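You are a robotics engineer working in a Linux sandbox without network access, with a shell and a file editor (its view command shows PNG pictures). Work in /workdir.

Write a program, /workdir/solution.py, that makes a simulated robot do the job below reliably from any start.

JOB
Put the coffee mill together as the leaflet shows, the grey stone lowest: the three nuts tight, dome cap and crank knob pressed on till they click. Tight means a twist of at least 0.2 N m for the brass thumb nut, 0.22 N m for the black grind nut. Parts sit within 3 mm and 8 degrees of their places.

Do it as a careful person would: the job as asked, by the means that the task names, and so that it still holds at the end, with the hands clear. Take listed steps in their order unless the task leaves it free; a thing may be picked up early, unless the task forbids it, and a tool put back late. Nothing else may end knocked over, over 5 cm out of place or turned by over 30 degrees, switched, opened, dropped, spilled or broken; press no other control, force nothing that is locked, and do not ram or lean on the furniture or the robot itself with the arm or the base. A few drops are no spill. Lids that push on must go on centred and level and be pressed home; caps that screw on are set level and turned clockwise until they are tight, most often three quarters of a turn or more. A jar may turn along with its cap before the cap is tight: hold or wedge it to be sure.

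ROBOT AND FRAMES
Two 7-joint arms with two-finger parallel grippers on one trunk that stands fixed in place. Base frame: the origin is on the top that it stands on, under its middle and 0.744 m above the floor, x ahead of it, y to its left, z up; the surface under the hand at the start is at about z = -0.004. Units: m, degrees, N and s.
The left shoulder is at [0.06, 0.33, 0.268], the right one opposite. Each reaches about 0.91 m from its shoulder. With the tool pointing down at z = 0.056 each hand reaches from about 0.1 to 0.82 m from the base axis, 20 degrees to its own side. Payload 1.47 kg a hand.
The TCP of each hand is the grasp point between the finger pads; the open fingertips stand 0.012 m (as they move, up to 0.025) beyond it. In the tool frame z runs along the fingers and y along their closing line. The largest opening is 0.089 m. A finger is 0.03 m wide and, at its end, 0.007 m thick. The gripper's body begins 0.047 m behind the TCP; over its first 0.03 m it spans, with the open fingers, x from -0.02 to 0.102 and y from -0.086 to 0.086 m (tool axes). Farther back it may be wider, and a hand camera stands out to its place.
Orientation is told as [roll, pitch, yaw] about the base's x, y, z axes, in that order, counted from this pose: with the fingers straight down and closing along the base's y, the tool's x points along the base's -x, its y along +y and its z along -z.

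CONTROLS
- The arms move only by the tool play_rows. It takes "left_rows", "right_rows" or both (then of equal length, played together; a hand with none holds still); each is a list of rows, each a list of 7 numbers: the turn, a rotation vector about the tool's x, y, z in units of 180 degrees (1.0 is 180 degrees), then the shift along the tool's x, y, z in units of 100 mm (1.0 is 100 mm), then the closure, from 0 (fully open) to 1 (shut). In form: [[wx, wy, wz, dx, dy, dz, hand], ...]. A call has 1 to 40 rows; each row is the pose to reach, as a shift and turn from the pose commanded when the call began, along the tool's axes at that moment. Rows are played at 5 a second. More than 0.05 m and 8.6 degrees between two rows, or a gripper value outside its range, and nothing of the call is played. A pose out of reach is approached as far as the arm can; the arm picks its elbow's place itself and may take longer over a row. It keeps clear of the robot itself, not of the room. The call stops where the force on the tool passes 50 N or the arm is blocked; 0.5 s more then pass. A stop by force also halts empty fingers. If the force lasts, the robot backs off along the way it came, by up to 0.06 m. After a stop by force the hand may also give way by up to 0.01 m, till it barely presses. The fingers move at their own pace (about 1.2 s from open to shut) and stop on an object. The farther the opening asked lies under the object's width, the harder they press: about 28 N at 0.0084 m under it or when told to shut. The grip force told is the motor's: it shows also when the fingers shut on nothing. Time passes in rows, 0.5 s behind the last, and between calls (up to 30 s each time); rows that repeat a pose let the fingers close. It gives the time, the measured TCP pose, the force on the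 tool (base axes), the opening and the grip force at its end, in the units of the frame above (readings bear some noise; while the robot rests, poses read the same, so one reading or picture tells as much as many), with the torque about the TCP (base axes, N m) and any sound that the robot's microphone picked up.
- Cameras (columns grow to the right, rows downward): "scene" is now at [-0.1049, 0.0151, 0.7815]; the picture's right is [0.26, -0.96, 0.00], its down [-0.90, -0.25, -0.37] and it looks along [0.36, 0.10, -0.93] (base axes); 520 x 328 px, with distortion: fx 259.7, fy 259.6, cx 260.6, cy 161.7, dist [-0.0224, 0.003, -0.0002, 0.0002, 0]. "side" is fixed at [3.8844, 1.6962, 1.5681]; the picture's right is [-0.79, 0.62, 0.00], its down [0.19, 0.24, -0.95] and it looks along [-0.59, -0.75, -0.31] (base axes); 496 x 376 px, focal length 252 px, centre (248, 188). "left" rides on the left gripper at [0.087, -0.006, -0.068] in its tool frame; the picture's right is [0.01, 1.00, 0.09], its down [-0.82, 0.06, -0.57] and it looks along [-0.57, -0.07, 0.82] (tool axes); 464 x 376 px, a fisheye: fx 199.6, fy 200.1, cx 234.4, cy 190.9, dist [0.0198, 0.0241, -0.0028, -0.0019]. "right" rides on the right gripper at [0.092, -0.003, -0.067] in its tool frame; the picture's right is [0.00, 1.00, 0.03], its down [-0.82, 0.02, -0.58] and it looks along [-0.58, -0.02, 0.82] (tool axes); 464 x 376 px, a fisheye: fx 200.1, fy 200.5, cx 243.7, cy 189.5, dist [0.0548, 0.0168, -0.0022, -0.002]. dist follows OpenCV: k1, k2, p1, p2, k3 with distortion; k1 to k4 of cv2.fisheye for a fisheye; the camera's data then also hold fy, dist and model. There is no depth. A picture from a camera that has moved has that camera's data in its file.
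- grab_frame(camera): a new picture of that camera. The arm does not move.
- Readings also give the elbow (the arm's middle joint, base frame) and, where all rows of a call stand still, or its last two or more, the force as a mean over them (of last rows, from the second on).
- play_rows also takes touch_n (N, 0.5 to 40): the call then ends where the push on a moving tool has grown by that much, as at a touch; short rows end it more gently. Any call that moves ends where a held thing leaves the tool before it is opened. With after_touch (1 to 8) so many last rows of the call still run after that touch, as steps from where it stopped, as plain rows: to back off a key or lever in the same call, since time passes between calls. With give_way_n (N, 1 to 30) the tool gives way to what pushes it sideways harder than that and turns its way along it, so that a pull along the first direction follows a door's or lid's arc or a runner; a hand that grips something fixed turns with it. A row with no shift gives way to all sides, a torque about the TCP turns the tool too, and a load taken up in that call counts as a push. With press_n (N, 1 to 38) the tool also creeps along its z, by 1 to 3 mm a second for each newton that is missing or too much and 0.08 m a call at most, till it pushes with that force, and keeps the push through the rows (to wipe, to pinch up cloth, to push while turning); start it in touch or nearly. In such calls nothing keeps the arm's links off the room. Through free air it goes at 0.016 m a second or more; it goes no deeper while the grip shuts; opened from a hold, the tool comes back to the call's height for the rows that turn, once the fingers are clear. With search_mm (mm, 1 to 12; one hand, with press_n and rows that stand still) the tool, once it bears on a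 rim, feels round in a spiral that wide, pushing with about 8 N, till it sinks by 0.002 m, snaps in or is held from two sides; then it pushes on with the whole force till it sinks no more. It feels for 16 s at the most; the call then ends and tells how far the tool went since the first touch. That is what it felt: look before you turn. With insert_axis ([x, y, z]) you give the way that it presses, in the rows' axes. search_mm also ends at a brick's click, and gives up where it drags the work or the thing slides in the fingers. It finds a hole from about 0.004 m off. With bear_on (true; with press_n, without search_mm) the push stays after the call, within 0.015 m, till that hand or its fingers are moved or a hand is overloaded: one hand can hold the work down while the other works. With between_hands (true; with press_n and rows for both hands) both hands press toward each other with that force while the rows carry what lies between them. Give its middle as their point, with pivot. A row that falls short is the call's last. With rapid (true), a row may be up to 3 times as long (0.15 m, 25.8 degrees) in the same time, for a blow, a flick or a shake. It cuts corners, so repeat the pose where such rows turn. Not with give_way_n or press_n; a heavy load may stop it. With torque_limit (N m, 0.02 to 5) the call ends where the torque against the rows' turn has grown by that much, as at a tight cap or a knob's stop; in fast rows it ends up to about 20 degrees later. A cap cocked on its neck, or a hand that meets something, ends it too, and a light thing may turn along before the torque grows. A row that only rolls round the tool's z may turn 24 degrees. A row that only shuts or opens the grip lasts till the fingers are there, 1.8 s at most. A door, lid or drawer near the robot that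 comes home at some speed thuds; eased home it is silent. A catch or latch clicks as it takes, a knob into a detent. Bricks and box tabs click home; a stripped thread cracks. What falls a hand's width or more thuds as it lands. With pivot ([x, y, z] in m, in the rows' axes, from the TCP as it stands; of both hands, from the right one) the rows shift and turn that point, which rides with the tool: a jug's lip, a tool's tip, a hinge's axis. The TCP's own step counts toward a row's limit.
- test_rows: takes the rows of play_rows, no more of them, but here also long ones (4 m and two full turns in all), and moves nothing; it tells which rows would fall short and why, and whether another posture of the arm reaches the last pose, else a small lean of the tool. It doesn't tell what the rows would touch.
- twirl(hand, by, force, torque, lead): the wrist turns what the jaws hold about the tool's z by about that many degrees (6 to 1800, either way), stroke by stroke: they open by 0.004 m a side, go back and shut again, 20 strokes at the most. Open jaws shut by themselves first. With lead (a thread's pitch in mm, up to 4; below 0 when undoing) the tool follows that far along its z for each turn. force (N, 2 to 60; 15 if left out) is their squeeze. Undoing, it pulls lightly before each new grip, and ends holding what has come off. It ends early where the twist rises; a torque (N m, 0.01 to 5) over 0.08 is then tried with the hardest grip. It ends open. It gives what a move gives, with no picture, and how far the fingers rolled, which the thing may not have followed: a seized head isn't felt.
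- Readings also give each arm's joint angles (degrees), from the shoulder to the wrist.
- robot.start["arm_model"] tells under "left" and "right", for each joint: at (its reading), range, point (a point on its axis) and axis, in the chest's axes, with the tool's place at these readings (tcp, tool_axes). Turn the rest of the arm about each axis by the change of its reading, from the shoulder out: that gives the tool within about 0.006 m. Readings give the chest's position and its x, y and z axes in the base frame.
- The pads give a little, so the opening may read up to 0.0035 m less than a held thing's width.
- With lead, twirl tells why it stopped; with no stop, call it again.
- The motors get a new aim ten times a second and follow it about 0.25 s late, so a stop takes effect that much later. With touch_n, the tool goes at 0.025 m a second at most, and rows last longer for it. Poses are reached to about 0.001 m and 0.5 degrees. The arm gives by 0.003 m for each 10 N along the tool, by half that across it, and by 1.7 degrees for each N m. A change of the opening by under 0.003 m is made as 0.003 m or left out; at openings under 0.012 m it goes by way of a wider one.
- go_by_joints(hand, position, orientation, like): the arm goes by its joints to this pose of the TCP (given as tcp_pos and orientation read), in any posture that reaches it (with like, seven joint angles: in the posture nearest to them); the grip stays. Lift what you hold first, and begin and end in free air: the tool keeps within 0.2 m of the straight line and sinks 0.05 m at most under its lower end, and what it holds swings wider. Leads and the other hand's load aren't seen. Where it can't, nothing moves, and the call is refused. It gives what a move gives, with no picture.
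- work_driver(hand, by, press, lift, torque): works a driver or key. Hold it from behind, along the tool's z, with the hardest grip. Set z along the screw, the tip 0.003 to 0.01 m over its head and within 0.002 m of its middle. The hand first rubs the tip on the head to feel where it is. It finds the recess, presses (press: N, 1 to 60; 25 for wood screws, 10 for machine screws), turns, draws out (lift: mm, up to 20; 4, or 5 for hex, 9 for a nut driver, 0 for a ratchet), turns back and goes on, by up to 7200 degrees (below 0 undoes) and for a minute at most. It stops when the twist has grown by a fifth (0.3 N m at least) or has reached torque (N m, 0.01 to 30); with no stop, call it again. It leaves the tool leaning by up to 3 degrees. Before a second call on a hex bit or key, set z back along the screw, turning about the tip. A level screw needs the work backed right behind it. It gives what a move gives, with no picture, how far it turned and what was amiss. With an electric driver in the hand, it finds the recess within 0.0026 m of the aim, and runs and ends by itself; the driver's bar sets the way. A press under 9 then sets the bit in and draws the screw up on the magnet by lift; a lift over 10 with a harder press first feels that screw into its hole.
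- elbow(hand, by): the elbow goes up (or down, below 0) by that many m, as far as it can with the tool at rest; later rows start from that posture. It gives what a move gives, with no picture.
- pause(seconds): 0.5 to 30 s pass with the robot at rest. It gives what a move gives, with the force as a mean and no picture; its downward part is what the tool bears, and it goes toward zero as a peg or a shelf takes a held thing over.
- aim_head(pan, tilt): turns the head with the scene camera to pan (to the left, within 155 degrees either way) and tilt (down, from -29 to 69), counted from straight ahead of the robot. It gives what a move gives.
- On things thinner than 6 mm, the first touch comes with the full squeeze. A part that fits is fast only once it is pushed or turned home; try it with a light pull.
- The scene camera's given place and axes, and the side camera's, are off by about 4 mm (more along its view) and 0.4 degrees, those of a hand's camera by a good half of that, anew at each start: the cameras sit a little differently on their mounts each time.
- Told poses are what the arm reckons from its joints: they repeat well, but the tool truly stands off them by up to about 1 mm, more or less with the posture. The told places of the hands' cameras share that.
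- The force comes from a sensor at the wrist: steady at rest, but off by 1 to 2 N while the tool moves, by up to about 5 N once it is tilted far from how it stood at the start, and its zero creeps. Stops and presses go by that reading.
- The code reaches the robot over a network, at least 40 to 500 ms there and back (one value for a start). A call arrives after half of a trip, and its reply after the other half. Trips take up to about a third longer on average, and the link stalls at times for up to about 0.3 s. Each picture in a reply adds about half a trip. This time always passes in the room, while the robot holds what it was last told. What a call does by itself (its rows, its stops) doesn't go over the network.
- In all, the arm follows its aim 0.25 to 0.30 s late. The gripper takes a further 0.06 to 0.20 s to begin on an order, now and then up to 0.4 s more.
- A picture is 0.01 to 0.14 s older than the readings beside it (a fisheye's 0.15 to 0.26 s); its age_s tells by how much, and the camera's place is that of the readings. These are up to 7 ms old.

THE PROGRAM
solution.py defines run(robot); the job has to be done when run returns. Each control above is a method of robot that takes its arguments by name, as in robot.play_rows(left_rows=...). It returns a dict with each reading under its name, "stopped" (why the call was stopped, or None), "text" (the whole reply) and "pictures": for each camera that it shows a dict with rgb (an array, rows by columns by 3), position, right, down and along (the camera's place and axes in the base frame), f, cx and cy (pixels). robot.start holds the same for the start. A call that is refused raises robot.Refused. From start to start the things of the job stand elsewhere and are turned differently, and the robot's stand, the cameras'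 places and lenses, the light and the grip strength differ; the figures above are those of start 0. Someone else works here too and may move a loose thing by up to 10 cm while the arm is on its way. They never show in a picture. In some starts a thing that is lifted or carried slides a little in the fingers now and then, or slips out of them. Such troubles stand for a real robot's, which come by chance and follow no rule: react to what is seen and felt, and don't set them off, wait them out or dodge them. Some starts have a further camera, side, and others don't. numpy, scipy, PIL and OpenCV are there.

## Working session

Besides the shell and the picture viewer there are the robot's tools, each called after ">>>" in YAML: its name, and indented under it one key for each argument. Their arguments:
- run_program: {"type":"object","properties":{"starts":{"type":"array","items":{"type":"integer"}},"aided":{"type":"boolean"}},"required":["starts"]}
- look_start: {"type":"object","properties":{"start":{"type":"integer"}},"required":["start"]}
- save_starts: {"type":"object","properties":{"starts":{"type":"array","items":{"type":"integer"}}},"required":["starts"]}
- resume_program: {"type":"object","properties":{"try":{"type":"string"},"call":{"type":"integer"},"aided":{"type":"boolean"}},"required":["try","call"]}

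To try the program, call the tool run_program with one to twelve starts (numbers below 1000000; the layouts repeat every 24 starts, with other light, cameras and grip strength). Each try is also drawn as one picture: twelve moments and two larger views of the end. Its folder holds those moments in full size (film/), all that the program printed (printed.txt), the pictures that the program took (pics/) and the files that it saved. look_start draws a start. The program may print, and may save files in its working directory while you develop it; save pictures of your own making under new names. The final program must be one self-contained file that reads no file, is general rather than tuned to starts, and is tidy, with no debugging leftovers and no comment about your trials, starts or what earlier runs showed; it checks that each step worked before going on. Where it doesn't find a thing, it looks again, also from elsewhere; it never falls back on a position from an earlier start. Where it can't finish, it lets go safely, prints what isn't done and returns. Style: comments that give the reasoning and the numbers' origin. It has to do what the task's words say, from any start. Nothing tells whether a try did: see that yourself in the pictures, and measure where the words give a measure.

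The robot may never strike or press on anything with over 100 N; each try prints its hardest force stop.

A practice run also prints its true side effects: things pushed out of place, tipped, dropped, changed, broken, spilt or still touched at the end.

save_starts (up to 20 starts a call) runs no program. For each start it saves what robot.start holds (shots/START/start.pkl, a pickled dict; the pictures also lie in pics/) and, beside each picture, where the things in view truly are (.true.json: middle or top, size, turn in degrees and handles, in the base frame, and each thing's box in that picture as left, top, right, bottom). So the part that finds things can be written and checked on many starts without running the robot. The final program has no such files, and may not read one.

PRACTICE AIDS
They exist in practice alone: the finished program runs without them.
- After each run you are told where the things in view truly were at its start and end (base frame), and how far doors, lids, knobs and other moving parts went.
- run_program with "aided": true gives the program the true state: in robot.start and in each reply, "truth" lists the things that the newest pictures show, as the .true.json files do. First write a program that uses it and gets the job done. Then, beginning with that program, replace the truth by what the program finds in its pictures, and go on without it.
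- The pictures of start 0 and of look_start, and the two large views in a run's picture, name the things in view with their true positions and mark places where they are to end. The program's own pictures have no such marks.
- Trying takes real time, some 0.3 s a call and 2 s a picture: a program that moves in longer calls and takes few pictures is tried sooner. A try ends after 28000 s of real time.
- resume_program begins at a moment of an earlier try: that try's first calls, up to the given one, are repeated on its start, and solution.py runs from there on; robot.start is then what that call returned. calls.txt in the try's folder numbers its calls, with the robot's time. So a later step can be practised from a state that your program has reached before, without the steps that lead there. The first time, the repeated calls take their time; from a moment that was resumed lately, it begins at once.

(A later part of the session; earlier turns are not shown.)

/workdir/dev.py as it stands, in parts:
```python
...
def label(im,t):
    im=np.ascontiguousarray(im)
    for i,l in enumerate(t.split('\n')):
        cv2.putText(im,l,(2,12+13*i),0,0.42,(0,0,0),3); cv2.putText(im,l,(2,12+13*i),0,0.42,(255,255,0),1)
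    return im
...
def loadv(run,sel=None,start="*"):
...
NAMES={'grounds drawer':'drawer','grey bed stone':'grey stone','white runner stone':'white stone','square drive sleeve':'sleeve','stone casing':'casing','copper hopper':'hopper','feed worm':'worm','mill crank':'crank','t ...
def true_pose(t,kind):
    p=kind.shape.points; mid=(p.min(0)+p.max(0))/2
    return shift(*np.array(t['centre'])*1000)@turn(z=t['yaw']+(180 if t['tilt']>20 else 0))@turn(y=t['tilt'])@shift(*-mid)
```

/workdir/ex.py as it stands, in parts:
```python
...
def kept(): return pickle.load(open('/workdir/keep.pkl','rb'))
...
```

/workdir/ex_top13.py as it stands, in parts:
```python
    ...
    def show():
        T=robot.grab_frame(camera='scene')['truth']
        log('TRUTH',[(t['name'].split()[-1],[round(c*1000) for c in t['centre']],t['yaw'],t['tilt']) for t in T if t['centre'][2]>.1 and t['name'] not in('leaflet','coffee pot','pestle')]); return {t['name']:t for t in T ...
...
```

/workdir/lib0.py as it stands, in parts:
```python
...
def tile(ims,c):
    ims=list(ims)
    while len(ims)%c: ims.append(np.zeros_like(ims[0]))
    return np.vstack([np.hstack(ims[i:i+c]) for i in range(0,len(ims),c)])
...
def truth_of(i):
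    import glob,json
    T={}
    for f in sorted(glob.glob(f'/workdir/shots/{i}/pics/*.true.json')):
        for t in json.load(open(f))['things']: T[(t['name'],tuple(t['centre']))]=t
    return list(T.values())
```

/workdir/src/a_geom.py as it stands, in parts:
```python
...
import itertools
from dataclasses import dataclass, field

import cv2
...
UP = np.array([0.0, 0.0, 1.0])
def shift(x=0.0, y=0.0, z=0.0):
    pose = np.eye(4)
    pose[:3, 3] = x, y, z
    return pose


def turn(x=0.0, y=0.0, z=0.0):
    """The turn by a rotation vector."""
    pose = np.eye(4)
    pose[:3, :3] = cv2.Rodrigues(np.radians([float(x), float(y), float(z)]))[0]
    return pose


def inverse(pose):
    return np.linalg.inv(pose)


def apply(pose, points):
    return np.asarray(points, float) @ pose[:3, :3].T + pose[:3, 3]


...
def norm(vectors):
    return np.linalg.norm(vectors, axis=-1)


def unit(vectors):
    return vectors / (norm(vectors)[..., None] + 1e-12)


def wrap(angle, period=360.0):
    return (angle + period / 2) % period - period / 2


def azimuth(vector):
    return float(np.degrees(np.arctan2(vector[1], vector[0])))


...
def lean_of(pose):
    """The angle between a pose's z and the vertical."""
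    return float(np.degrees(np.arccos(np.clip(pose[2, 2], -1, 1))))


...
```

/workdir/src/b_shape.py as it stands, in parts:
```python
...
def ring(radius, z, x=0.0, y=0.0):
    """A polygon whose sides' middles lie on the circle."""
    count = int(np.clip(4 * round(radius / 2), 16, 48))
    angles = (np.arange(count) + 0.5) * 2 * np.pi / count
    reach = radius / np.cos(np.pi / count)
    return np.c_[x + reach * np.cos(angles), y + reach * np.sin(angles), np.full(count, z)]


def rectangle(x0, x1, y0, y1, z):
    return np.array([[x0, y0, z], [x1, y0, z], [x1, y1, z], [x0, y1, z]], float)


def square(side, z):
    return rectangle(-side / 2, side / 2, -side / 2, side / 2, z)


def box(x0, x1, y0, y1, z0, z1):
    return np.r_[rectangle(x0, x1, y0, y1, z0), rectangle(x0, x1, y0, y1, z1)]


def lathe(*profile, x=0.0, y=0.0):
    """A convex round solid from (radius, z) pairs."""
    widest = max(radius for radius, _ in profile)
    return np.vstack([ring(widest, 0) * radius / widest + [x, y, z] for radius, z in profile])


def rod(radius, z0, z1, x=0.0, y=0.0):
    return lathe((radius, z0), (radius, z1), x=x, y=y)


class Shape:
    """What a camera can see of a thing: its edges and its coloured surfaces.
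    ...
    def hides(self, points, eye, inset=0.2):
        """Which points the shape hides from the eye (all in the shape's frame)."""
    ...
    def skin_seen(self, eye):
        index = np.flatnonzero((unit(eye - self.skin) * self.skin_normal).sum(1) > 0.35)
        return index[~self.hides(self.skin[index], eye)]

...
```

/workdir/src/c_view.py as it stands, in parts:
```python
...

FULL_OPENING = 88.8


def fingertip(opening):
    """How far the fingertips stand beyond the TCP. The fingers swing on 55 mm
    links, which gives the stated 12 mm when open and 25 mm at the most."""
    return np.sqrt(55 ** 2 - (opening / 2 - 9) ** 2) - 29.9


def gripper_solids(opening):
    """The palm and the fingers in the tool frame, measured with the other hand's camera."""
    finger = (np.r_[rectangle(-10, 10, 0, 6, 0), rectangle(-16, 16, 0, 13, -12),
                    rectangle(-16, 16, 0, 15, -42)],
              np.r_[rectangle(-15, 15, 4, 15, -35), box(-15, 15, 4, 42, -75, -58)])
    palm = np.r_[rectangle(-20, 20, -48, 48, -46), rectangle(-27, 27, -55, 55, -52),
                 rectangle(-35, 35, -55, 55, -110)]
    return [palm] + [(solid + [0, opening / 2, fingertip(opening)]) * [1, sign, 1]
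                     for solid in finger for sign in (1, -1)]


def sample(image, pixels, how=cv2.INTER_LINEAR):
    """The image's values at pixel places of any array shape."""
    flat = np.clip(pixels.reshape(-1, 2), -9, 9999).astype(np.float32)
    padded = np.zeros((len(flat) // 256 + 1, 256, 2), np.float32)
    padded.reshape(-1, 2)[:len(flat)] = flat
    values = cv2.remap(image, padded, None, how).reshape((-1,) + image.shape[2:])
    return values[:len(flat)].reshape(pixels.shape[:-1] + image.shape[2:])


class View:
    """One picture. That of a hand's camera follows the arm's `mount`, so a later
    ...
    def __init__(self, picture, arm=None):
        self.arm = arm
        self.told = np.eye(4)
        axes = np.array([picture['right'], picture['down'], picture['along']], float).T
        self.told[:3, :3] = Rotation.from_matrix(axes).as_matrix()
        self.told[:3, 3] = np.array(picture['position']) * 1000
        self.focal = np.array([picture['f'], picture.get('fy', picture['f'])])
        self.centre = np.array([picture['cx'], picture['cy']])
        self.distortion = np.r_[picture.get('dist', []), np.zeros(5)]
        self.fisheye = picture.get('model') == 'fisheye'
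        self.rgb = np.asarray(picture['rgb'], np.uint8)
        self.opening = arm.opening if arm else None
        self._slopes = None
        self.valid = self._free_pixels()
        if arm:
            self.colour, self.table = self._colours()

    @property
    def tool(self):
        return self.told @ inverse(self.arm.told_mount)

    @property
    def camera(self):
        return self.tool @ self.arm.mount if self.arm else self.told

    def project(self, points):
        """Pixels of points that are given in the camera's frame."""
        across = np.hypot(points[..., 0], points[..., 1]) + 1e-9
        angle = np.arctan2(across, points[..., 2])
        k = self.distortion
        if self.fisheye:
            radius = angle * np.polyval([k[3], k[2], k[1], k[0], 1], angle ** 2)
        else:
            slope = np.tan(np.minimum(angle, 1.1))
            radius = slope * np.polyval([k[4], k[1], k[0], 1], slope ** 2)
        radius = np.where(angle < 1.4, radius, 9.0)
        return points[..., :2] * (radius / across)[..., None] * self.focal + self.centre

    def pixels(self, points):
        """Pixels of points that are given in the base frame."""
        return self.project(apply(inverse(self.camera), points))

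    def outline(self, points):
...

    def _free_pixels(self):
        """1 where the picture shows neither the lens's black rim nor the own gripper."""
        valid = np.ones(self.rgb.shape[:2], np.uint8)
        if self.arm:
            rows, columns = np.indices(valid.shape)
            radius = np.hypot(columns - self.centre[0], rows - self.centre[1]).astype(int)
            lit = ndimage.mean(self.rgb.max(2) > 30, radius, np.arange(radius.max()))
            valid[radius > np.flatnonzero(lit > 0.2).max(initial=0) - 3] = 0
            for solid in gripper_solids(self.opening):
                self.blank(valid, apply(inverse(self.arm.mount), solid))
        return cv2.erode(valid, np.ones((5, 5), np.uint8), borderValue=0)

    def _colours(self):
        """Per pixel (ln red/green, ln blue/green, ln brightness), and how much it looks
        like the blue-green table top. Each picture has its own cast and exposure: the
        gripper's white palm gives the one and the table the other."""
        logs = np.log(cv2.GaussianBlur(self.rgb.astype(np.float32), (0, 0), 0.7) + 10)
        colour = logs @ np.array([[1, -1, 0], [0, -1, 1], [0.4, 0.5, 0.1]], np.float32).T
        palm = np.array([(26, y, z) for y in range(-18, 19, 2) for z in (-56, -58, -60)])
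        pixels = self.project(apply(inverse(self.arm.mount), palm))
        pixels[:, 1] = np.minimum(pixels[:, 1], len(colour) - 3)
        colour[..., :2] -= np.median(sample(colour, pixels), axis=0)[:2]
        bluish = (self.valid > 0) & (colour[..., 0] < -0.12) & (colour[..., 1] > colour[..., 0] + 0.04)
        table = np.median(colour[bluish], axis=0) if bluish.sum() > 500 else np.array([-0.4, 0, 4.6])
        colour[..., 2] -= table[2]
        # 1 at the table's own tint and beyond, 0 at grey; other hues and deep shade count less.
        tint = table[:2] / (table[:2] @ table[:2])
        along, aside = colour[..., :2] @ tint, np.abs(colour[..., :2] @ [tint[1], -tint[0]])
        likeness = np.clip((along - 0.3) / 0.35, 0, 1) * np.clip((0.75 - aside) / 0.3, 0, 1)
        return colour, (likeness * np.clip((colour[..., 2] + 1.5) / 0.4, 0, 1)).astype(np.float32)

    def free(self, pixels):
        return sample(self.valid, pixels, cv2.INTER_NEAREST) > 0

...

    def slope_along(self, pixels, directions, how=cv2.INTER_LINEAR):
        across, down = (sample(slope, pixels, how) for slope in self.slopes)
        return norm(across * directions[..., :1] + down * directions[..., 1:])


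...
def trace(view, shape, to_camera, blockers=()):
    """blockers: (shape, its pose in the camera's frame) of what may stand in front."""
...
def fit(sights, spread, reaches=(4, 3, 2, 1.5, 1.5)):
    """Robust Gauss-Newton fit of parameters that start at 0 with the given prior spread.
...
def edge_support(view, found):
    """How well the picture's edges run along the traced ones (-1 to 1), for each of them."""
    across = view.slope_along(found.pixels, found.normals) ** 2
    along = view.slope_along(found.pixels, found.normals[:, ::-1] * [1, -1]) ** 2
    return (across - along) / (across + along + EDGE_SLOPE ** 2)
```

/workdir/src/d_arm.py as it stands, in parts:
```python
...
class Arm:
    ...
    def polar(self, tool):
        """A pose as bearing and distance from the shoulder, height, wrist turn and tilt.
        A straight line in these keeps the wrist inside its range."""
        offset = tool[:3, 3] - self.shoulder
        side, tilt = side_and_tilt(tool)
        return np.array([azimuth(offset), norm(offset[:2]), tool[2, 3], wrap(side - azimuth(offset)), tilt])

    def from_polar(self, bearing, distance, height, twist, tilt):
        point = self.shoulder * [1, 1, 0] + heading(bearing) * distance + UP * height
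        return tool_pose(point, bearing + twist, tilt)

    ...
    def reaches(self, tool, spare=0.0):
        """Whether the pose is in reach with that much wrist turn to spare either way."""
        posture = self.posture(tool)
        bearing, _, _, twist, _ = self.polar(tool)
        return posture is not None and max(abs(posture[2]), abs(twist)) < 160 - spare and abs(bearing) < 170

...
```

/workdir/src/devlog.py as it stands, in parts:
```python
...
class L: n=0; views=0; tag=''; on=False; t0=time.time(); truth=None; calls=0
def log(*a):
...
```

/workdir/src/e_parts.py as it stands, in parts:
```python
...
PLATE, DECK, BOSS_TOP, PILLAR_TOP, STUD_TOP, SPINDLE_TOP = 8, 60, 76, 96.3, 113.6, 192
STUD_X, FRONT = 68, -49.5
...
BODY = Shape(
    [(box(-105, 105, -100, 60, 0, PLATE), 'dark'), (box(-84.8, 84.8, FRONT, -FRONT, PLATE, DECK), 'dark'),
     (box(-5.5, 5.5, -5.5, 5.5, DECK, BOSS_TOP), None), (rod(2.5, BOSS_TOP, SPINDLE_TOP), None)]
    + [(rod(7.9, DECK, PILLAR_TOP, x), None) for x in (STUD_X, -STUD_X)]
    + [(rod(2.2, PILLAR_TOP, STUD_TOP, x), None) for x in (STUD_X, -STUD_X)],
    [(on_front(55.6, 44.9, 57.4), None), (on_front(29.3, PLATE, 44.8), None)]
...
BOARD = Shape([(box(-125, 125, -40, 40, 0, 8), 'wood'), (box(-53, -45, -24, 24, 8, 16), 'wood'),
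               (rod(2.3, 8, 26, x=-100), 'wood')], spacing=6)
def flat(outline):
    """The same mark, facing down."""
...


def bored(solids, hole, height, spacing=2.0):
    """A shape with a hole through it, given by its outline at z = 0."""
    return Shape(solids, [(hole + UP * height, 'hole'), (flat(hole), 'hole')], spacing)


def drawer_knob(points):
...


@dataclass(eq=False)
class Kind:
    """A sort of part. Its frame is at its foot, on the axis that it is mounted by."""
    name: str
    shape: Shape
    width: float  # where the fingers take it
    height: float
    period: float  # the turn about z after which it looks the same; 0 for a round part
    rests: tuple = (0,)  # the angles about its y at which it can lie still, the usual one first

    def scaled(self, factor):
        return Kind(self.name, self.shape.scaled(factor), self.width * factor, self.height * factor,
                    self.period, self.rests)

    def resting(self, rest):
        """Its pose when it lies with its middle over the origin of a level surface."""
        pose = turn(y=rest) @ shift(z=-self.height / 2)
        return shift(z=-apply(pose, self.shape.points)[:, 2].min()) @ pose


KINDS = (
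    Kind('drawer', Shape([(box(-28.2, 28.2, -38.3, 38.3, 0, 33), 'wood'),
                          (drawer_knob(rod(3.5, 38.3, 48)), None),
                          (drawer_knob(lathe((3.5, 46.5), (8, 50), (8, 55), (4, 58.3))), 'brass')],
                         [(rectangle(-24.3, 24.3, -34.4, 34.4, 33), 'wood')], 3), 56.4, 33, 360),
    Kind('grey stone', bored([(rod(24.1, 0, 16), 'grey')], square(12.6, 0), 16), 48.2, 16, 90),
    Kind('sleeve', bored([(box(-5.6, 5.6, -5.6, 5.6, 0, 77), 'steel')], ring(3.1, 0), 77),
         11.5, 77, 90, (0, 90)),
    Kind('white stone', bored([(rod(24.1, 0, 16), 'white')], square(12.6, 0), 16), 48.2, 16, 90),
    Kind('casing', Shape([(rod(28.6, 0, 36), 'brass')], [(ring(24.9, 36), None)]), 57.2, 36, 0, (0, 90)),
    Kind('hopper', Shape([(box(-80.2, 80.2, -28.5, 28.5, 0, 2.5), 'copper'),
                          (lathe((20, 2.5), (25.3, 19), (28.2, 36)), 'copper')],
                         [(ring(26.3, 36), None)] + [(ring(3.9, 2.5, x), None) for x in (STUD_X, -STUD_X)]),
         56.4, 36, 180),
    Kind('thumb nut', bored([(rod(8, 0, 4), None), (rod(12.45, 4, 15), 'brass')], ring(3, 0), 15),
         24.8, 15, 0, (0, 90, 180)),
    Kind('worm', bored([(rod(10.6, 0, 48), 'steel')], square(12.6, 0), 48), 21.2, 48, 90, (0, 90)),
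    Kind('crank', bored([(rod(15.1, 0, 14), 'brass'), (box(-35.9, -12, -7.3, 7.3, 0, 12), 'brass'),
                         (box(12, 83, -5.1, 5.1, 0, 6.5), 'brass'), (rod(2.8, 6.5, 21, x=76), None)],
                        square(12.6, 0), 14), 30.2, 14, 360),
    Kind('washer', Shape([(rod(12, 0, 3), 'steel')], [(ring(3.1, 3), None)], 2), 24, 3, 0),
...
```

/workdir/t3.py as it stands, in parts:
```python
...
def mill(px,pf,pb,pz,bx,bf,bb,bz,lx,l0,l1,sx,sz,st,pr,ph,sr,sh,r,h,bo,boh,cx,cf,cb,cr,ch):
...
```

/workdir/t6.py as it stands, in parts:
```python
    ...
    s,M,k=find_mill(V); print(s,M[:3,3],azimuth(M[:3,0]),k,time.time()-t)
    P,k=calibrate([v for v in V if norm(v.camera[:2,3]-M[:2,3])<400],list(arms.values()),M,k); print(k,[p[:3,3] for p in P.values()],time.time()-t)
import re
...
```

```bash
cd /workdir
python - <<'E'
import re
p='/workdir/src/a_geom.py'; s=open(p).read()
s=s.replace("from dataclasses import dataclass, field\n","from dataclasses import dataclass, replace\nfrom functools import cached_property, lru_cache\n")
s=s.replace('''def inverse(pose):''','''def zoom(factor):
    return np.diag([factor, factor, factor, 1.0])


def inverse(pose):''')
open(p,'w').write(s)

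p='/workdir/src/c_view.py'; s=open(p).read()
a=s.index('def gripper_solids'); b=s.index('def sample')
s=s[:a]+'''def gripper_solids(opening):
    """The palm and the fingers in the tool frame, measured with the other hand's camera."""
    finger = (np.r_[rectangle(-15, 15, 0, 7, 0), rectangle(-15, 15, 0, 13, -12),
                    rectangle(-15, 15, 0, 15, -42)],
              np.r_[rectangle(-15, 15, 4, 15, -35), box(-15, 15, 4, 42, -75, -58)])
    palm = np.r_[rectangle(-20, 20, -48, 48, -46), rectangle(-27, 27, -55, 55, -52),
                 rectangle(-35, 35, -55, 55, -110)]
    return [palm] + [(solid + [0, opening / 2, fingertip(opening)]) * [1, sign, 1]
                     for solid in finger for sign in (1, -1)]


'''+s[b:]
s=s.replace('''        self._slopes = None
        self.valid = self._free_pixels()
        if arm:
            self.colour, self.table = self._colours()
''','')
s=s.replace("    def _free_pixels(self):","    @cached_property\n    def valid(self):")
s=s.replace("    def _colours(self):","    @cached_property\n    def _colours(self):")
s=s.replace('''    def free(self, pixels):''','''    @property
    def colour(self):
        return self._colours[0]

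    @property
    def table(self):
        return self._colours[1]

    def likeness(self, pixels, material):
        """How much the pixels look like the material, from 0 to 1."""
        table = sample(self.table, pixels)
        if material == 'table':
            return table
        mean, spread = TINTS[material]
        distance = (((sample(self.colour, pixels) - mean) / spread) ** 2).sum(-1)
        return (1 - table) / (1 + (distance / 8) ** 2)  # 19 in 20 pixels lie under 8

    def free(self, pixels):''')
a=s.index('    @property\n    def slopes'); b=s.index('    def slope_along')
s=s[:a]+'''    @cached_property
    def slopes(self):
        """Gradients of brightness and two colour differences, relative to the local
        brightness, so that edges count alike in light and shade."""
        mix = np.array([[0.3, 0.55, 0.15], [0.7, -0.7, 0], [0.25, 0.25, -0.5]], np.float32)
        image = cv2.GaussianBlur(self.rgb.astype(np.float32) @ mix.T, (0, 0), 0.6)
        level = (cv2.GaussianBlur(image[..., 0], (0, 0), 6) + 40)[..., None]
        return [cv2.Scharr(image, -1, *d) / 32 / level for d in ((1, 0), (0, 1))]

'''+s[b:]
s=s.replace('''FULL_OPENING = 88.8
''','''FULL_OPENING = 88.8

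# Mean and spread of View.colour on each material, measured on the parts.
TINTS = {
    'black': ((-0.02, -0.02, -1.0), (0.12, 0.09, 0.4)),
    'brass': ((0.03, -0.56, -0.1), (0.11, 0.2, 0.6)),
    'copper': ((0.4, -0.48, 0.1), (0.17, 0.2, 0.45)),
    'dark': ((0.35, -0.2, -0.95), (0.2, 0.17, 0.4)),
    'grey': ((-0.02, 0.03, -0.4), (0.09, 0.07, 0.3)),
    'mirror': ((0.15, -0.2, -0.6), (0.25, 0.25, 0.35)),
    'red': ((0.75, -0.08, -0.35), (0.28, 0.12, 0.35)),
    'steel': ((-0.08, -0.01, -0.2), (0.11, 0.08, 0.55)),
    'white': ((0.0, -0.01, 0.5), (0.08, 0.08, 0.4)),
    'wood': ((0.37, -0.42, -0.5), (0.18, 0.22, 0.6)),
}
''')
open(p,'w').write(s)

p='/workdir/src/e_parts.py'; s=open(p).read()
a=s.index('@dataclass(eq=False)')
s=s[:a]+'''@dataclass(eq=False)
class Kind:
    """A sort of part. Its frame is at its foot, on the axis that it is mounted by."""
    name: str
    shape: Shape
    width: float  # between the fingers
    hold: float  # the fingertips' height above its foot
    seat: float  # its foot's height in the finished mill
    period: float = 0  # the turn about z after which it looks the same; 0 for a round part
    rests: tuple = (0,)  # the angles about its y at which it can lie still, the usual one first
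    sides: tuple = tuple(range(0, 360, 15))  # where the hand's camera may be
    tilts: tuple = (0,)  # of the hand while mounting it; the spindle is longer than the fingers
    short: float = 0  # how far above its seat it stops until it is screwed or pressed

    @property
    def height(self):
        return self.shape.points[:, 2].max()

    def scaled(self, factor):
        return replace(self, shape=self.shape.scaled(factor), width=self.width * factor,
                       hold=self.hold * factor, seat=self.seat * factor)

    def resting(self, rest):
        """Its pose when it lies with its middle over the origin of a level surface."""
        pose = turn(y=rest) @ shift(z=-self.height / 2)
        return shift(z=-apply(pose, self.shape.points)[:, 2].min()) @ pose


@dataclass(eq=False)
class Part:
    kind: Kind
    pose: np.ndarray = None  # None while it is not known where the part lies

    @property
    def middle(self):
        return apply(self.pose, UP * self.kind.height / 2)


SQUARE_HOLE, ROUND_HOLE = square(12.6, 0), ring(3.1, 0)
DRAWER_HALF, DRAWER_KNOB, CRANK_PIN, PIN_TOP = 38.3, 58.3, 76, 21

THUMB_NUT = Kind('thumb nut', bored([(rod(8, 0, 4), None), (rod(12.45, 4, 15), 'brass')], ROUND_HOLE, 15),
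                 width=24.8, hold=5, seat=98.5, rests=(0, 90, 180), short=5.5)

# In the leaflet's order.
KINDS = (
    Kind('drawer', Shape([(box(-28.2, 28.2, -DRAWER_HALF, DRAWER_HALF, 0, 33), 'wood'),
                          (drawer_knob(rod(3.5, DRAWER_HALF, 48)), None),
                          (drawer_knob(lathe((3.5, 46.5), (8, 50), (8, 55), (4, DRAWER_KNOB))), 'brass')],
                         [(rectangle(-24.3, 24.3, -34.4, 34.4, 33), 'wood')], 3),
         width=56.4, hold=12, seat=PLATE, period=360, sides=(90, 270)),
    Kind('grey stone', bored([(rod(24.1, 0, 16), 'grey')], SQUARE_HOLE, 16),
         width=48.2, hold=4, seat=DECK, period=90, tilts=(33,)),
    Kind('sleeve', bored([(box(-5.6, 5.6, -5.6, 5.6, 0, 77), 'mirror')], ROUND_HOLE, 77),
         width=11.5, hold=57, seat=BOSS_TOP, period=90, rests=(0, 90), sides=(0, 90, 180, 270)),
    Kind('white stone', bored([(rod(24.1, 0, 16), 'white')], SQUARE_HOLE, 16),
         width=48.2, hold=4, seat=BOSS_TOP, period=90, tilts=(33,)),
    Kind('casing', Shape([(rod(28.6, 0, 36), 'brass')], [(ring(24.9, 36), None)]),
         width=57.2, hold=20, seat=DECK, rests=(0, 90), tilts=(33,)),
    Kind('hopper', Shape([(box(-80.2, 80.2, -28.5, 28.5, 0, 2.5), 'copper'),
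                          (lathe((20, 2.5), (25.3, 19), (28.2, 36)), 'copper')],
                         [(ring(26.3, 36), None)] + [(ring(3.9, 2.5, x), None) for x in (STUD_X, -STUD_X)]),
         width=56.4, hold=29, seat=96, period=180, sides=tuple(range(0, 360, 45))),
    THUMB_NUT,
    THUMB_NUT,
    Kind('worm', bored([(rod(10.6, 0, 48), 'steel')], SQUARE_HOLE, 48),
         width=21.2, hold=40, seat=92, period=90, rests=(0, 90)),
    Kind('crank', bored([(rod(15.1, 0, 14), 'brass'), (box(-35.9, -12, -7.3, 7.3, 0, 12), 'brass'),
                         (box(12, 83, -5.1, 5.1, 0, 6.5), 'brass'),
                         (rod(2.8, 6.5, PIN_TOP, x=CRANK_PIN), None)], SQUARE_HOLE, 14),
         width=30.2, hold=2, seat=140, period=360, sides=(0, 180)),
    Kind('washer', Shape([(rod(12, 0, 3), 'white')], [(ring(3.1, 3), None)], 2),
         width=24, hold=-3, seat=154),
    Kind('spacer', bored([(rod(8, 0, 12), 'red')], ROUND_HOLE, 12),
         width=16, hold=2, seat=157, rests=(0, 90)),
    Kind('grind nut', bored([(rod(17.6, 0, 13), 'black')], ROUND_HOLE, 13),
         width=35.8, hold=2, seat=168.5, rests=(0, 90), short=5),
    Kind('cap', Shape([(lathe((7.9, 0), (7.9, 12), (4, 16)), 'brass')], [(flat(ROUND_HOLE), None)], 2),
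         width=16, hold=3, seat=182.4, rests=(0, 90, 180), short=2),
    Kind('knob', Shape([(rod(8.5, 0, 18), 'dark'), (lathe((8.5, 18), (14, 25), (14, 32), (7, 38)), 'dark')],
                       [(flat(ROUND_HOLE), None)], 2),
         width=28, hold=20, seat=144.5, rests=(78, 0, 180), short=1),
)
'''
s=s.replace("[(hole + UP * height, 'hole'), (flat(hole), 'hole')]","[(hole + UP * height, None), (flat(hole), None)]")
open(p,'w').write(s)
E
cat > src/f_scene.py <<'E'
from e_parts import *  # DEV

# ----------------------------------------------------------------------------
# Finding the mill, the parts board and whatever else stands on the table
# ----------------------------------------------------------------------------

AREA = np.array([[-400.0, -1000.0], [1100.0, 1000.0]])  # all that the arms can come near
COARSE = 4.0  # the cell of maps that are made from pictures: about two pixels


def grid(cell=COARSE, z=0.0):
    x, y = np.meshgrid(*(np.arange(low + cell / 2, high, cell) for low, high in AREA.T), indexing='ij')
    return np.stack([x, y, np.zeros_like(x) + z], axis=-1).astype(np.float32)


def cells(chart, points):
    """The index into a map of AREA for each point."""
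    index = ((points[..., :2] - AREA[0]) / (AREA[1] - AREA[0]) * chart.shape).astype(int)
    return tuple(np.moveaxis(np.clip(index, 0, np.array(chart.shape) - 1), -1, 0))


def disc(radius):
    return (norm(np.stack(np.mgrid[-radius:radius + 1, -radius:radius + 1], -1)) < radius + 0.4).astype(np.uint8)


def mosaic(views, points, material):
    """How much each point looks like the material, over all views; near ones count most."""
    total, weights = 0.0, 1e-6
    for view in views:
        pixels = view.pixels(points)
        weight = view.free(pixels) * (300 / norm(points - view.camera[:3, 3])) ** 4
        total, weights = total + weight * view.likeness(pixels, material), weights + weight
    return total / weights


def nearest_views(views, point, count):
    showing = [view for view in views if view.free(view.pixels(point[None]))[0]]
    return sorted(showing, key=lambda view: norm(view.camera[:3, 3] - point))[:count]


def stereo_points(first, second):
    """Points on the patterned surfaces and edges that two pictures from nearby places show."""
    def blur(image, radius=3):
        return cv2.GaussianBlur(image, (0, 0), radius)

    # Both are redrawn with their rows in planes through the two eyes, at their own
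    # 200 pixels to the radian. 64 shifts then reach to 130 mm from the eyes.
    eye = first.camera[:3, 3]
    base = second.camera[:3, 3] - eye
    aside = unit(np.cross(UP, base))
    roll, along = np.mgrid[-230:230, -240:240][..., None] / 200
    rays = np.sin(along) * unit(base) + np.cos(along) * (np.sin(roll) * aside
                                                         + np.cos(roll) * np.cross(aside, unit(base)))
    layers = []
    for view in (first, second):
        pixels = view.project(rays @ view.camera[:3, :3])
        grey = np.log(sample(view.rgb @ np.float32([0.6, 0.3, 0.1]), pixels) + 20)
        detail = blur(grey, 0.8) - blur(grey, 4)
        layers.append(np.array([detail, blur(detail ** 2) + 0.02 ** 2, view.free(pixels)]))
    detail, power, free = layers[0]
    scores = np.empty((64,) + detail.shape, np.int8)  # correlation in percent
    for k in range(len(scores)):
        other = np.roll(layers[1], k, axis=2)
        scores[k] = 200 * blur(detail * other[0]) / (power + other[1]) * free * other[2]
    best = scores[1:-1].argmax(0) + 1
    before, peak, after = (np.take_along_axis(scores, best[None] + k, 0)[0] / 100 for k in (-1, 0, 1))
    rival = np.max([score * (np.abs(best - k) > 3) for k, score in enumerate(scores)], axis=0) / 100
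    parallax = best + 0.5 * (after - before) / (2 * peak - before - after + 0.001)
    sure = (16 * parallax * (peak > np.maximum(0.7, rival + 0.12))).astype(np.int16)
    sure = cv2.filterSpeckles(sure, 0, 60, 12)[0] > 16
    angle = along[sure, 0]
    depth = norm(base) / (np.tan(angle) - np.tan(angle - parallax[sure] / 200)) / np.cos(angle)
    return (eye + rays[sure] * depth[:, None])[depth < 700]


def stereo_heights(views):
    """A map of the heights that at least two pairs of pictures agree on."""
    charts = []
    for first, second in zip(views[::2], views[1::2]):
        points = stereo_points(first, second)
        points = points[points[:, 2] < first.tool[2, 3] - 25]  # what is higher belongs to the robot
        charts.append(np.full(grid().shape[:2], -50, np.float32))
        np.maximum.at(charts[-1], cells(charts[-1], points), points[:, 2])
    confirmed = np.sort([cv2.dilate(chart, disc(2)) for chart in charts], axis=0)[-2]
    return np.minimum(np.max(charts, axis=0), confirmed)


def outline_support(views, shape, pose):
    traces = [(view, trace(view, shape, inverse(view.camera) @ pose)) for view in views]
    return (sum(edge_support(view, found) @ found.weights for view, found in traces)
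            / (sum(found.weights.sum() for _, found in traces) + 5))


def find_slab(views, shape, material, table_z, spread):
    """Finds a shape whose first solid is a big flat slab: first as a rectangle of the right
    colour in a rim of table, then by its edges. Returns (support, pose, scale)."""
    points = grid(z=table_z + PLATE)
    inside, around = mosaic(views, points, material), mosaic(views, points, 'table')
    low, high = shape.corners[0].min(0), shape.corners[0].max(0)
    offsets = np.stack(np.mgrid[-40:41, -40:41, :1], axis=-1)[:, :, 0] * COARSE
    best, yaws, results = np.full(inside.shape, -9.0), np.zeros(inside.shape), []
    for yaw in range(0, 180, 4):
        outside = (np.abs(apply(turn(z=-yaw), offsets)) - (high - low) / 2)[..., :2].max(-1)
        core, rim = outside < 0, (outside > 3) & (outside < 22)
        core, rim = core / core.sum(), rim / rim.sum()
        score = cv2.filter2D(inside, -1, core) + cv2.filter2D(around, -1, rim / 2 - core)
        best, yaws = np.maximum(best, score), np.where(score > best, yaw, yaws)
    for _ in range(3):
        peak = np.unravel_index(best.argmax(), best.shape)
        best[norm(points - points[peak]) < 80] = -9
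        near = nearest_views(views, points[peak], 5)
        for flip in (0, 180):
            guess = shift(*points[peak][:2], table_z) @ turn(z=yaws[peak] + flip)

            def posed(q):
                return shift(*q[:3]) @ guess @ turn(z=q[3]) @ zoom(1 + q[4]) @ shift(*-(low + high)[:2] / 2)

            q, _ = fit(lambda q: [(view, shape, inverse(view.camera) @ posed(q), ()) for view in near],
                       spread, (9, 7, 6, 5, 4, 3, 2, 2))
            results.append((outline_support(near, shape, posed(q)), posed(q) @ zoom(1 / (1 + q[4])), 1 + q[4]))
    log('slab', np.array([r[0] for r in results]))  # DEV
    return max(results, key=lambda result: result[0])


def find_board(views, shape, table_z):
    """The board's rib and peg are faint and may carry parts, so the end
    that they are at is taken to be the one with more edges of any kind."""
    def clutter(pose):
        points = apply(pose, shape.edge[shape.edge[:, 2] > 10])
        return sum(norm(sample(slope, view.pixels(points))) @ view.free(view.pixels(points))
                   for view in nearest_views(views, pose[:3, 3], 4) for slope in view.slopes)

    support, pose, _ = find_slab(views, shape, 'copper', table_z, (15, 15, 0.01, 5, 0.0001))
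    log('board', support, [clutter(p) for p in (pose, pose @ turn(z=180))])  # DEV
    return max(pose, pose @ turn(z=180), key=clutter) if support > 0.35 else None


def calibrate(views, arms, mill, scale, spindle_tops):
    """Fits the mill's pose and size together with the mounts of the hands' cameras. Each arm
    gets its own pose of the mill, as each stands off its told pose in its own way; where it
    has felt the spindle's top, that fixes the height. Returns the scale."""
    def pose_all(q):
        for arm, own in zip(arms, np.split(q[5:], len(arms))):
            arm.mount = arm.told_mount @ shift(*own[:3]) @ turn(*own[3:6])
            arm.mill = mill @ shift(*q[:3] + own[6:9]) @ turn(*own[9:] + UP * q[3])
            if arm in spindle_tops:
                arm.mill[2, 3] = spindle_tops[arm] - SPINDLE_TOP * (scale + q[4])

    def sights(q):
        pose_all(q)
        return [(view, BODY, inverse(view.camera) @ view.arm.mill @ zoom(scale + q[4]), ()) for view in views]

    q, errors = fit(sights, [5, 5, 5, 2, 0.02] + ([3, 3, 4] + [0.3] * 3 + [0.6] * 3 + [0.1] * 3) * len(arms),
                    (9, 7, 5, 4, 3, 2, 1.5, 1.5))
    log('calibrate', q[:5], q[5:17], q[17:], errors[:17])  # DEV
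    pose_all(q)
    for arm in arms:  # the mill stands level; its top is where the fit has to hold
        arm.mill = shift(*apply(arm.mill, UP * 170)[:2], arm.mill[2, 3]) @ turn(z=azimuth(arm.mill[:3, 0]))
    return scale + q[4]
E
cat > src/g_world.py <<'E'
from f_scene import *  # DEV

# ----------------------------------------------------------------------------
# What stands where, as maps of height, and ways through it
# ----------------------------------------------------------------------------

FINE = 2.0  # the cell of the height maps
MARGINS = (0, 2, 6, 10, 16, 24)  # there is a map with everything widened by each of these

# The robot's own post and the arms' feet, as its cameras show them.
ROBOT = ([rod(56, 0, 130), box(-130, 25, -35, 35, 0, 900)]
         + [solid for y in (330, -330) for solid in (rod(64, 0, 40, 60, y), rod(55, 0, 340, 60, y))])


@lru_cache(maxsize=None)
def hand_points(opening):
    """Points all over the gripper, its camera and the wrist, in the tool frame."""
    # The outer knuckles swing with the fingers' 55 mm links.
    swing = np.degrees(np.arcsin((FULL_OPENING / 2 - 9) / 55) - np.arcsin((opening / 2 - 9) / 55))
    knuckle = apply(shift(0, 35, -91) @ turn(x=swing), np.r_[box(-6, 6, 0, 36, 0, 10), box(-6, 6, 30, 51, 18, 40)])
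    solids = gripper_solids(opening) + [
        knuckle, knuckle * [1, -1, 1], box(-58, -35, -17, 17, -118, -83), box(76, 107, -22, 22, -100, -60),
        np.r_[box(35, 40, -18, 18, -135, -120), box(78, 100, -18, 18, -110, -95)], rod(46, -230, -110)]
    shape = Shape([(solid, None) for solid in solids], spacing=7)
    return np.r_[shape.edge, shape.skin, shape.points]


def draw(chart, solids, pose=np.eye(4)):
    """Raises a height map to the tops of convex solids."""
    for solid in solids:
        points = apply(pose, solid)
        corners = np.array(cells(chart, points)[::-1], np.int32).T.copy()
        inside = cv2.fillConvexPoly(np.zeros(chart.shape, np.uint8), cv2.convexHull(corners), 1) > 0
        chart[inside] = np.maximum(chart[inside], points[:, 2].max())
    return chart


class World:
    NOTHING = -50.0  # the height of empty cells; the table itself is checked apart
    CARRY_HEIGHT = 60.0  # clears a part that someone has moved, and is no long way to fall
    LINK = rod(48, -48, -48)[::4]  # the underside of the arm's joints and tubes

    def __init__(self, views, mill, scale):
        """Starts from pairs of pictures of the whole table."""
        self.mill, self.scale, self.board = mill, scale, None
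        self.loose, self.mounted = [], []
        self.table = self._table_top(views[::2])
        self.others = self._other_things(stereo_heights(views))
        self.redraw()

    @property
    def table_z(self):
        return self.mill[2, 3]

    def _table_top(self, views):
        blue = (mosaic(views, grid(z=self.table_z), 'table') > 0.6).astype(np.uint8)
        labels, _ = ndimage.label(cv2.erode(blue, disc(3)))
        largest = np.argwhere(labels == np.bincount(labels[labels > 0]).argmax())
        return cv2.fillConvexPoly(np.zeros_like(blue), cv2.convexHull(largest[:, ::-1].astype(np.int32)), 1) > 0

    def _other_things(self, heights):
        """The leaflet, the pot and the like: all that is taller and wider than a part."""
        known = draw(draw(np.full_like(heights, self.NOTHING), ROBOT), BODY.scaled(self.scale).corners, self.mill)
        heights[cv2.dilate(known, disc(6)) > 30] = self.NOTHING
        heights = cv2.morphologyEx(heights, cv2.MORPH_CLOSE, disc(2))
        labels, _ = ndimage.label(heights > self.table_z + 60)
        tall = (labels > 0) & (np.bincount(labels.ravel())[labels] * COARSE ** 2 > 50 ** 2)
        # Plain faces leave gaps, which are closed. Below 60 mm the things are continued
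        # at the leaflet's slope of 60 degrees, and 10 mm are added for the map's error.
        heights = cv2.morphologyEx(np.where(tall, heights, self.NOTHING), cv2.MORPH_CLOSE, disc(8))
        foot = self.table_z + 55 - 1.7 * COARSE * ndimage.distance_transform_edt(~tall)
        heights = np.maximum(cv2.dilate(heights, disc(1)) + 10, foot)
        return heights[cells(heights, grid(FINE))].astype(np.float32)

    def fixtures(self):
        """The shapes and poses of what a part may lie on."""
        return ([(BODY.scaled(self.scale), self.mill)]
                + ([(BOARD.scaled(self.scale), self.board)] if self.board is not None else [])
                + [(part.kind.shape, part.pose) for part in self.mounted])

    def redraw(self, without=()):
        self.ground = np.full_like(self.others, self.NOTHING)
        for shape, pose in self.fixtures():
            draw(self.ground, shape.corners, pose)
        chart = draw(np.maximum(self.ground, self.others), ROBOT)
        for part in self.loose:
            if part.pose is not None and part not in without:
                draw(chart, part.kind.shape.corners, part.pose)
        self.charts = [chart]
        for step in np.diff(MARGINS):
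            self.charts.append(cv2.dilate(self.charts[-1], disc(int(step / FINE))))

    def support(self, points):
        """The height of the surface under the points."""
        return np.maximum(self.ground[cells(self.ground, points)], self.table_z)

    def arm_points(self, arm, tool, hand):
        """The hand's points and those of the forearm in the base frame."""
        points, posture = [apply(tool, hand)], arm.posture(tool)
        if posture:
            elbow, wrist, _ = posture
            points += [self.LINK + centre for centre in (apply(tool, -UP * arm.HAND), *np.linspace(wrist, elbow, 8))]
        return np.vstack(points)

    def depth(self, points, level):
        """How far the points reach down into the things, these widened by MARGINS[level]."""
        return (self.charts[level][cells(self.ground, points)] - points[:, 2]).max()

    def room(self, points):
        """How many of the margins the points keep: 0 where they run into something."""
        if points[:, 2].min() < self.table_z:
            return 0
        index = cells(self.ground, points)
        return sum(bool((chart[index] < points[:, 2]).all()) for chart in self.charts)

    def route(self, arm, start, goal, hand):
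        """Poses from above the start to above the goal, over one hump and no higher than
        needed, with the widest margin that can be kept. None where there is no way."""
        first, last = arm.polar(start), arm.polar(goal)
        for level, detour in itertools.product((5, 3, 1), (None, 430, 330, 530)):
            corners = [first, last]
            if detour:
                corners[1:1] = [np.r_[end[0], detour, end[2:]] for end in corners]
            way = [first]
            for a, b in zip(corners, corners[1:]):
                bearing, distance, _, twist, tilt = b - a
                length = np.hypot(np.radians(bearing) * max(a[1], b[1]), distance)
                way += list(np.linspace(a, b, int(max(length / 25, np.hypot(bearing + twist, tilt) / 8)) + 2)[1:])
            way = np.array(way)
            way[:, 2] = min(first[2], last[2])
            needed = []
            for place in way:
                points = self.arm_points(arm, arm.from_polar(*place), hand)
                needed.append(place[2] + max(self.depth(points, level) + 20,
                                             self.table_z + self.CARRY_HEIGHT - points[:, 2].min()))
            needed = ndimage.maximum_filter1d(needed, 3)
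            needed[[0, -1]] = np.maximum(needed[[0, -1]], (first[2], last[2]))
            hump = np.minimum(np.maximum.accumulate(needed), np.maximum.accumulate(needed[::-1])[::-1])
            steps = np.arange(len(way))
            way[:, 2] = (hump - 30 * np.abs(steps - steps[:, None])).max(1)
            poses = [arm.from_polar(*place) for place in way]
            if way[:, 2].max() < 480 and all(arm.reaches(pose, -10) for pose in poses):
                return poses
        return None
E
cat > src/h_find.py <<'E'
from g_world import *  # DEV

# ----------------------------------------------------------------------------
# Finding the parts
# ----------------------------------------------------------------------------


def match(views, shape, pose, offsets=np.zeros((1, 3)), blockers=()):
    """How well the pictures show the shape at the pose, moved by each of the
    offsets: the share of its edges that are there times that of its colour."""
    edges, colour, edge_count, colour_count = 0.0, 0.0, 3.0, 1.0
    for view in views:
        back = inverse(view.camera)
        slides = (view.pixels(pose[:3, 3] + offsets) - view.pixels(pose[:3, 3]))[:, None]
        found = trace(view, shape, back @ pose, [(other, back @ where) for other, where in blockers])
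        found.pixels = found.pixels + slides
        edges, edge_count = edges + edge_support(view, found) @ found.weights, edge_count + found.weights.sum()
        index = shape.skin_seen(apply(inverse(pose), view.camera[:3, 3]))
        points = apply(pose, shape.skin[index])
        pixels = view.pixels(points)
        free = view.free(pixels)
        for other, where in blockers:
            free &= ~other.hides(apply(inverse(where), points), apply(inverse(where), view.camera[:3, 3]))
        for material in set(shape.material) - {None}:
            chosen = pixels[free & (shape.material[index] == material)]
            colour, colour_count = colour + view.likeness(chosen + slides, material).sum(1), colour_count + len(chosen)
    return np.maximum(edges / edge_count, np.zeros(len(offsets))) * colour / colour_count


def refine(views, kind, pose, spread=3.0, blockers=()):
    """Fits a lying part's place and turn to the edges in the pictures."""
    def posed(q):
        return shift(*pose[:2, 3] + q[:2]) @ turn(z=q[2]) @ shift(*-pose[:2, 3]) @ pose

    def sights(q):
        return [(view, kind.shape, inverse(view.camera) @ posed(q),
                 [(other, inverse(view.camera) @ where) for other, where in blockers]) for view in views]

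    turns = kind.period or 5 < lean_of(pose) < 175
    return posed(fit(sights, (spread, spread, 3 * spread if turns else 0.001), (3, 2, 1.5, 1.5))[0])


def locate(views, world, kind, spot, rest, reach=12.0):
    """The part's best (match, pose) within reach of a spot, lying at the given rest."""
    views = nearest_views(views, spot, 3)
    if not views:
        return 0.0, None
    step = np.clip(norm(views[0].camera[:3, 3] - spot) / 140, 1.5, 3)  # 1.5 pixels
    line = np.arange(-reach, reach + 0.1, step)
    offsets = np.stack(np.meshgrid(line, line, 0.0), axis=-1).reshape(-1, 3)
    heights = world.support(spot + offsets)
    blockers = [(shape, pose) for shape, pose in world.fixtures()[:1] if norm(pose[:2, 3] - spot[:2]) < 200]
    period = kind.period if rest in (0, 180) else 360
    yaw_step = np.clip(np.degrees(2.5 * step / np.ptp(kind.shape.points, axis=0).max() * 2), 6, 15)
    tries = []
    for height, yaw in itertools.product(np.unique(heights), np.arange(0, period or 1, yaw_step)):
        pose, level = shift(*spot[:2], height) @ turn(z=yaw) @ kind.resting(rest), offsets[heights == height]
        scores = match(views, kind.shape, pose, level, blockers)
        tries.append((scores.max(), shift(*level[scores.argmax()]) @ pose))
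    poses = [refine(views, kind, pose, blockers=blockers) for _, pose in sorted(tries, key=first_item)[-3:]]
    usual = 1.0 if rest == kind.rests[0] else 0.85
    return max(((usual * match(views, kind.shape, pose, blockers=blockers)[0], pose) for pose in poses),
               key=first_item)


def first_item(pair):
    return pair[0]


def search(views, world, kind, near=None):
    """The part's best (match, pose) on the table, or near a point, where no other part is known to be."""
    points = grid()
    points[..., 2] = world.support(points)
    vacant = world.table & (world.charts[1][cells(world.ground, points)] < points[..., 2] + 10)
    for part in world.loose:
        if part.pose is not None:
            vacant &= cv2.dilate(draw(np.full(vacant.shape, -99.0), part.kind.shape.corners, part.pose), disc(1)) < -98
    if near is not None:
        vacant &= norm(points[..., :2] - near[:2]) < 200
    results = [(0.0, None)]
    for rest in kind.rests:
        skin = apply(kind.resting(rest), kind.shape.skin)
        heat = np.zeros(vacant.shape, np.float32)
        for share in (0.5, 0.9):
            heat[vacant] += mosaic(views, points[vacant] + UP * share * skin[:, 2].max(), kind.shape.material[0])
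        for height in np.unique(points[vacant, 2]):  # a part has to stand out from what it lies on
            level = vacant & (points[..., 2] == height)
            heat[level] -= np.median(heat[level])
        # Its footprint, averaged over all its turns.
        spun = np.vstack([apply(turn(z=yaw), skin) for yaw in range(0, 360, 10)])
        footprint = np.histogram2d(*spun[:, :2].T, bins=(np.arange(-25, 27) - 0.5) * COARSE)[0]
        heat = cv2.filter2D(heat, -1, footprint / footprint.sum()) * vacant
        hottest = heat.max()
        for _ in range(8 if rest == kind.rests[0] else 4):
            if heat.max() <= 0.35 * hottest:
                break
            spot = points[np.unravel_index(heat.argmax(), heat.shape)]
            heat[norm(points[..., :2] - spot[:2]) < max(20, kind.width * 0.6)] = 0
            results.append(locate(views, world, kind, spot, rest))
    L.results = results  # DEV
    return max(results, key=first_item)
E
cat > t1.py <<'E'
from dev import *
from h_find import *
import sys
def evaluate(V,W,st,s,show=True):
    T=[t for t in lib0.truth_of(st%24) if t['name'] in NAMES]
    W.loose=[Part(k.scaled(s)) for k in KINDS]; W.redraw(); out=[]
    for p in sorted(W.loose,key=lambda p:-np.prod(np.ptp(p.kind.shape.points,axis=0)[:2])):
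        q,p.pose=search(V,W,p.kind)
        tp=[Part(p.kind,true_pose(t,p.kind)) for t in T if NAMES[t['name']]==p.kind.name]
        d=lambda pose:min(norm(Part(p.kind,pose).middle-t.middle) for t in tp)
        t=min(tp,key=lambda t:norm(t.middle-p.middle)); rival=max([r[0] for r in L.results[1:] if d(r[1])>12]+[0])
        dy=wrap(azimuth(p.pose[:3,1])-azimuth(t.pose[:3,1]),(p.kind.period or 1e-3) if lean_of(t.pose)<20 else 360)
        bad=d(p.pose)>5 or abs(lean_of(p.pose)-lean_of(t.pose))>10 or (abs(dy)>10 and p.kind.period!=90)
        out.append(f"{p.kind.name[:6]} {q*100:.0f}/{rival*100:.0f}"+(f" BAD(d{d(p.pose):.0f} l{lean_of(p.pose):.0f} y{dy:.0f})" if bad else ''))
    print(st,', '.join(out))
if __name__=='__main__':
  for st in (100,104,113):
    V,arms=loadv(23,start=st); t0=time.time(); A_=list(arms.values())
    q,M,s=find_slab(V[::2],BODY,'dark',-4,(15,15,4,5,.04)); s=calibrate(nearest_views(V[::2],M[:3,3],8),A_,M,s,{}); 
    z=[t for t in lib0.truth_of(st%24) if t['name']=='copper hopper'][0]['foot_top_z'][0]*1000
    s=calibrate(nearest_views(V[::2],M[:3,3],8),A_,M,s,{a:{100:-8,104:-6,113:-7.5}[st]+192*s for a in A_})
    W=World(V,A_[0].mill,s); W.board=find_board(V[::2],BOARD.scaled(s),W.table_z); print(time.time()-t0)
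    evaluate(V[::2],W,st,s); print(time.time()-t0)
E
python t1.py | grep -v ^calib
```

```text
slab [0.35 0.64 0.2  0.14 0.06 0.12]
slab [0.7  0.71 0.33 0.42 0.44 0.35]
board 0.7078228912456236 [np.float32(49.11158), np.float32(5.867532)]
7.769366502761841Traceback (most recent call last):
  File "/workdir/t1.py", line 23, in <module>
    evaluate(V[::2],W,st,s); print(time.time()-t0)
    ~~~~~~~~^^^^^^^^^^^^^^^
  File "/workdir/t1.py", line 8, in evaluate
    q,p.pose=search(V,W,p.kind)
             ~~~~~~^^^^^^^^^^^^
  File "/workdir/src/h_find.py", line 85, in search
    heat[vacant] += mosaic(views, points[vacant] + UP * share * skin[:, 2].max(), kind.shape.material[0])
                    ~~~~~~^^^^^^^^^^^^^^^^^^^^^^^^^^^^^^^^^^^^^^^^^^^^^^^^^^^^^^^^^^^^^^^^^^^^^^^^^^^^^^^
  File "/workdir/src/f_scene.py", line 32, in mosaic
    total, weights = total + weight * view.likeness(pixels, material), weights + weight
                                      ~~~~~~~~~~~~~^^^^^^^^^^^^^^^^^^
  File "/workdir/src/c_view.py", line 150, in likeness
    mean, spread = TINTS[material]
                   ~~~~~^^^^^^^^^^
KeyError: None
```

```bash
cd /workdir && sed -i "s/bored(\[(rod(8, 0, 4), None), (rod(12.45, 4, 15), 'brass')\]/bored([(rod(12.45, 4, 15), 'brass'), (rod(8, 0, 4), None)]/" src/e_parts.py && sed -i 's/if support > 0.35 else/if support > 0.45 else/' src/f_scene.py && /usr/bin/time -f %MKB python t1.py | grep -v '^calib\|^slab'
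```

```text
bash: /usr/bin/time: No such file or directory
```

```bash
cd /workdir && python t1.py | grep -v '^calib\|^slab'
```

```text
board 0.7078228912456236 [np.float32(49.11158), np.float32(5.867532)]
7.933160781860352
100 hopper 79/28, drawer 59/15, crank 63/6, casing 58/8, grey s 58/38, white  80/11, grind  61/25, knob 35/13, thumb  84/24, thumb  35/24 BAD(d3 l90 y87), washer 16/16 BAD(d507 l0 y-0), worm 21/21 BAD(d254 l90 y-30), spacer 76/10, cap 63/10, sleeve 30/30 BAD(d355 l90 y26)
37.96133279800415
board 0.7132825444208347 [np.float32(4.5971017), np.float32(63.948784)]
7.201322317123413
104 hopper 60/13, drawer 64/10, crank 69/9, casing 58/12, grey s 61/18, white  70/15, grind  23/23 BAD(d622 l0 y0), knob 42/12, thumb  71/20, thumb  20/20 BAD(d801 l90 y0), washer 19/19 BAD(d685 l0 y-0), worm 15/15 BAD(d487 l90 y-42), spacer 73/9, cap 64/11, sleeve 14/14 BAD(d785 l90 y30)
36.46433782577515
board 0.6878194373572101 [np.float32(4.4926686), np.float32(32.364933)]
6.751232147216797
113 hopper 68/25, drawer 62/17, crank 68/10, casing 62/10, grey s 62/15, white  80/11, grind  19/19 BAD(d815 l0 y-0), knob 34/15, thumb  82/16, thumb  16/16 BAD(d395 l0 y0), washer 16/16 BAD(d412 l0 y-0), worm 19/19 BAD(d485 l90 y25), spacer 67/10, cap 18/18 BAD(d538 l0 y-0), sleeve 17/17 BAD(d748 l90 y-35)
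32.22742033004761
```

```bash
cd /workdir && cat > t2.py <<'E'
from t1 import *
col=lambda H: cv2.applyColorMap(np.clip((H+30)*.75,0,255).astype(np.uint8),cv2.COLORMAP_TURBO)[...,::-1].copy()
def wmap(W,st):
    im=col(W.charts[0]); t=W.table[cells(W.table,grid(FINE))]; im[t&(W.charts[0]<-20)]=(70,70,70)
    for t in lib0.truth_of(st%24):
        i,j=cells(W.ground,np.array(t['centre'])*1000); cv2.circle(im,(int(j),int(i)),3,(255,255,255),-1)
    return cv2.resize(im[::-1,::-1][:640,80:880],None,fx=.65,fy=.65,interpolation=cv2.INTER_AREA)
if __name__=='__main__':
  ims=[]
  for st in (100,104,113):
    V,arms=loadv(23,start=st); A_=list(arms.values())
    q,M,s=find_slab(V[::2],BODY,'dark',-4,(15,15,4,5,.04))
    s=calibrate(nearest_views(V[::2],M[:3,3],8),A_,M,s,{a:{100:-8,104:-6,113:-7.5}[st]+192*s for a in A_})
    W=World(V,A_[0].mill,s); W.board=find_board(V[::2],BOARD.scaled(s),W.table_z); W.redraw(); ims.append(wmap(W,st)); print(W.table_z,s)
  wr('v/a.png',tile(ims,3))
E
python t2.py | grep -v '^calib\|^slab'
```

```text
board 0.7078424984704039 [np.float32(49.117085), np.float32(5.868188)]
-8.65183817755468 0.9915083885871654
board 0.7081378854421839 [np.float32(4.721608), np.float32(63.616405)]
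-6.296459921746987 1.0371079315609004
board 0.6879763561481755 [np.float32(4.4907537), np.float32(32.33126)]
-6.052209581392333 1.04463316216854
```

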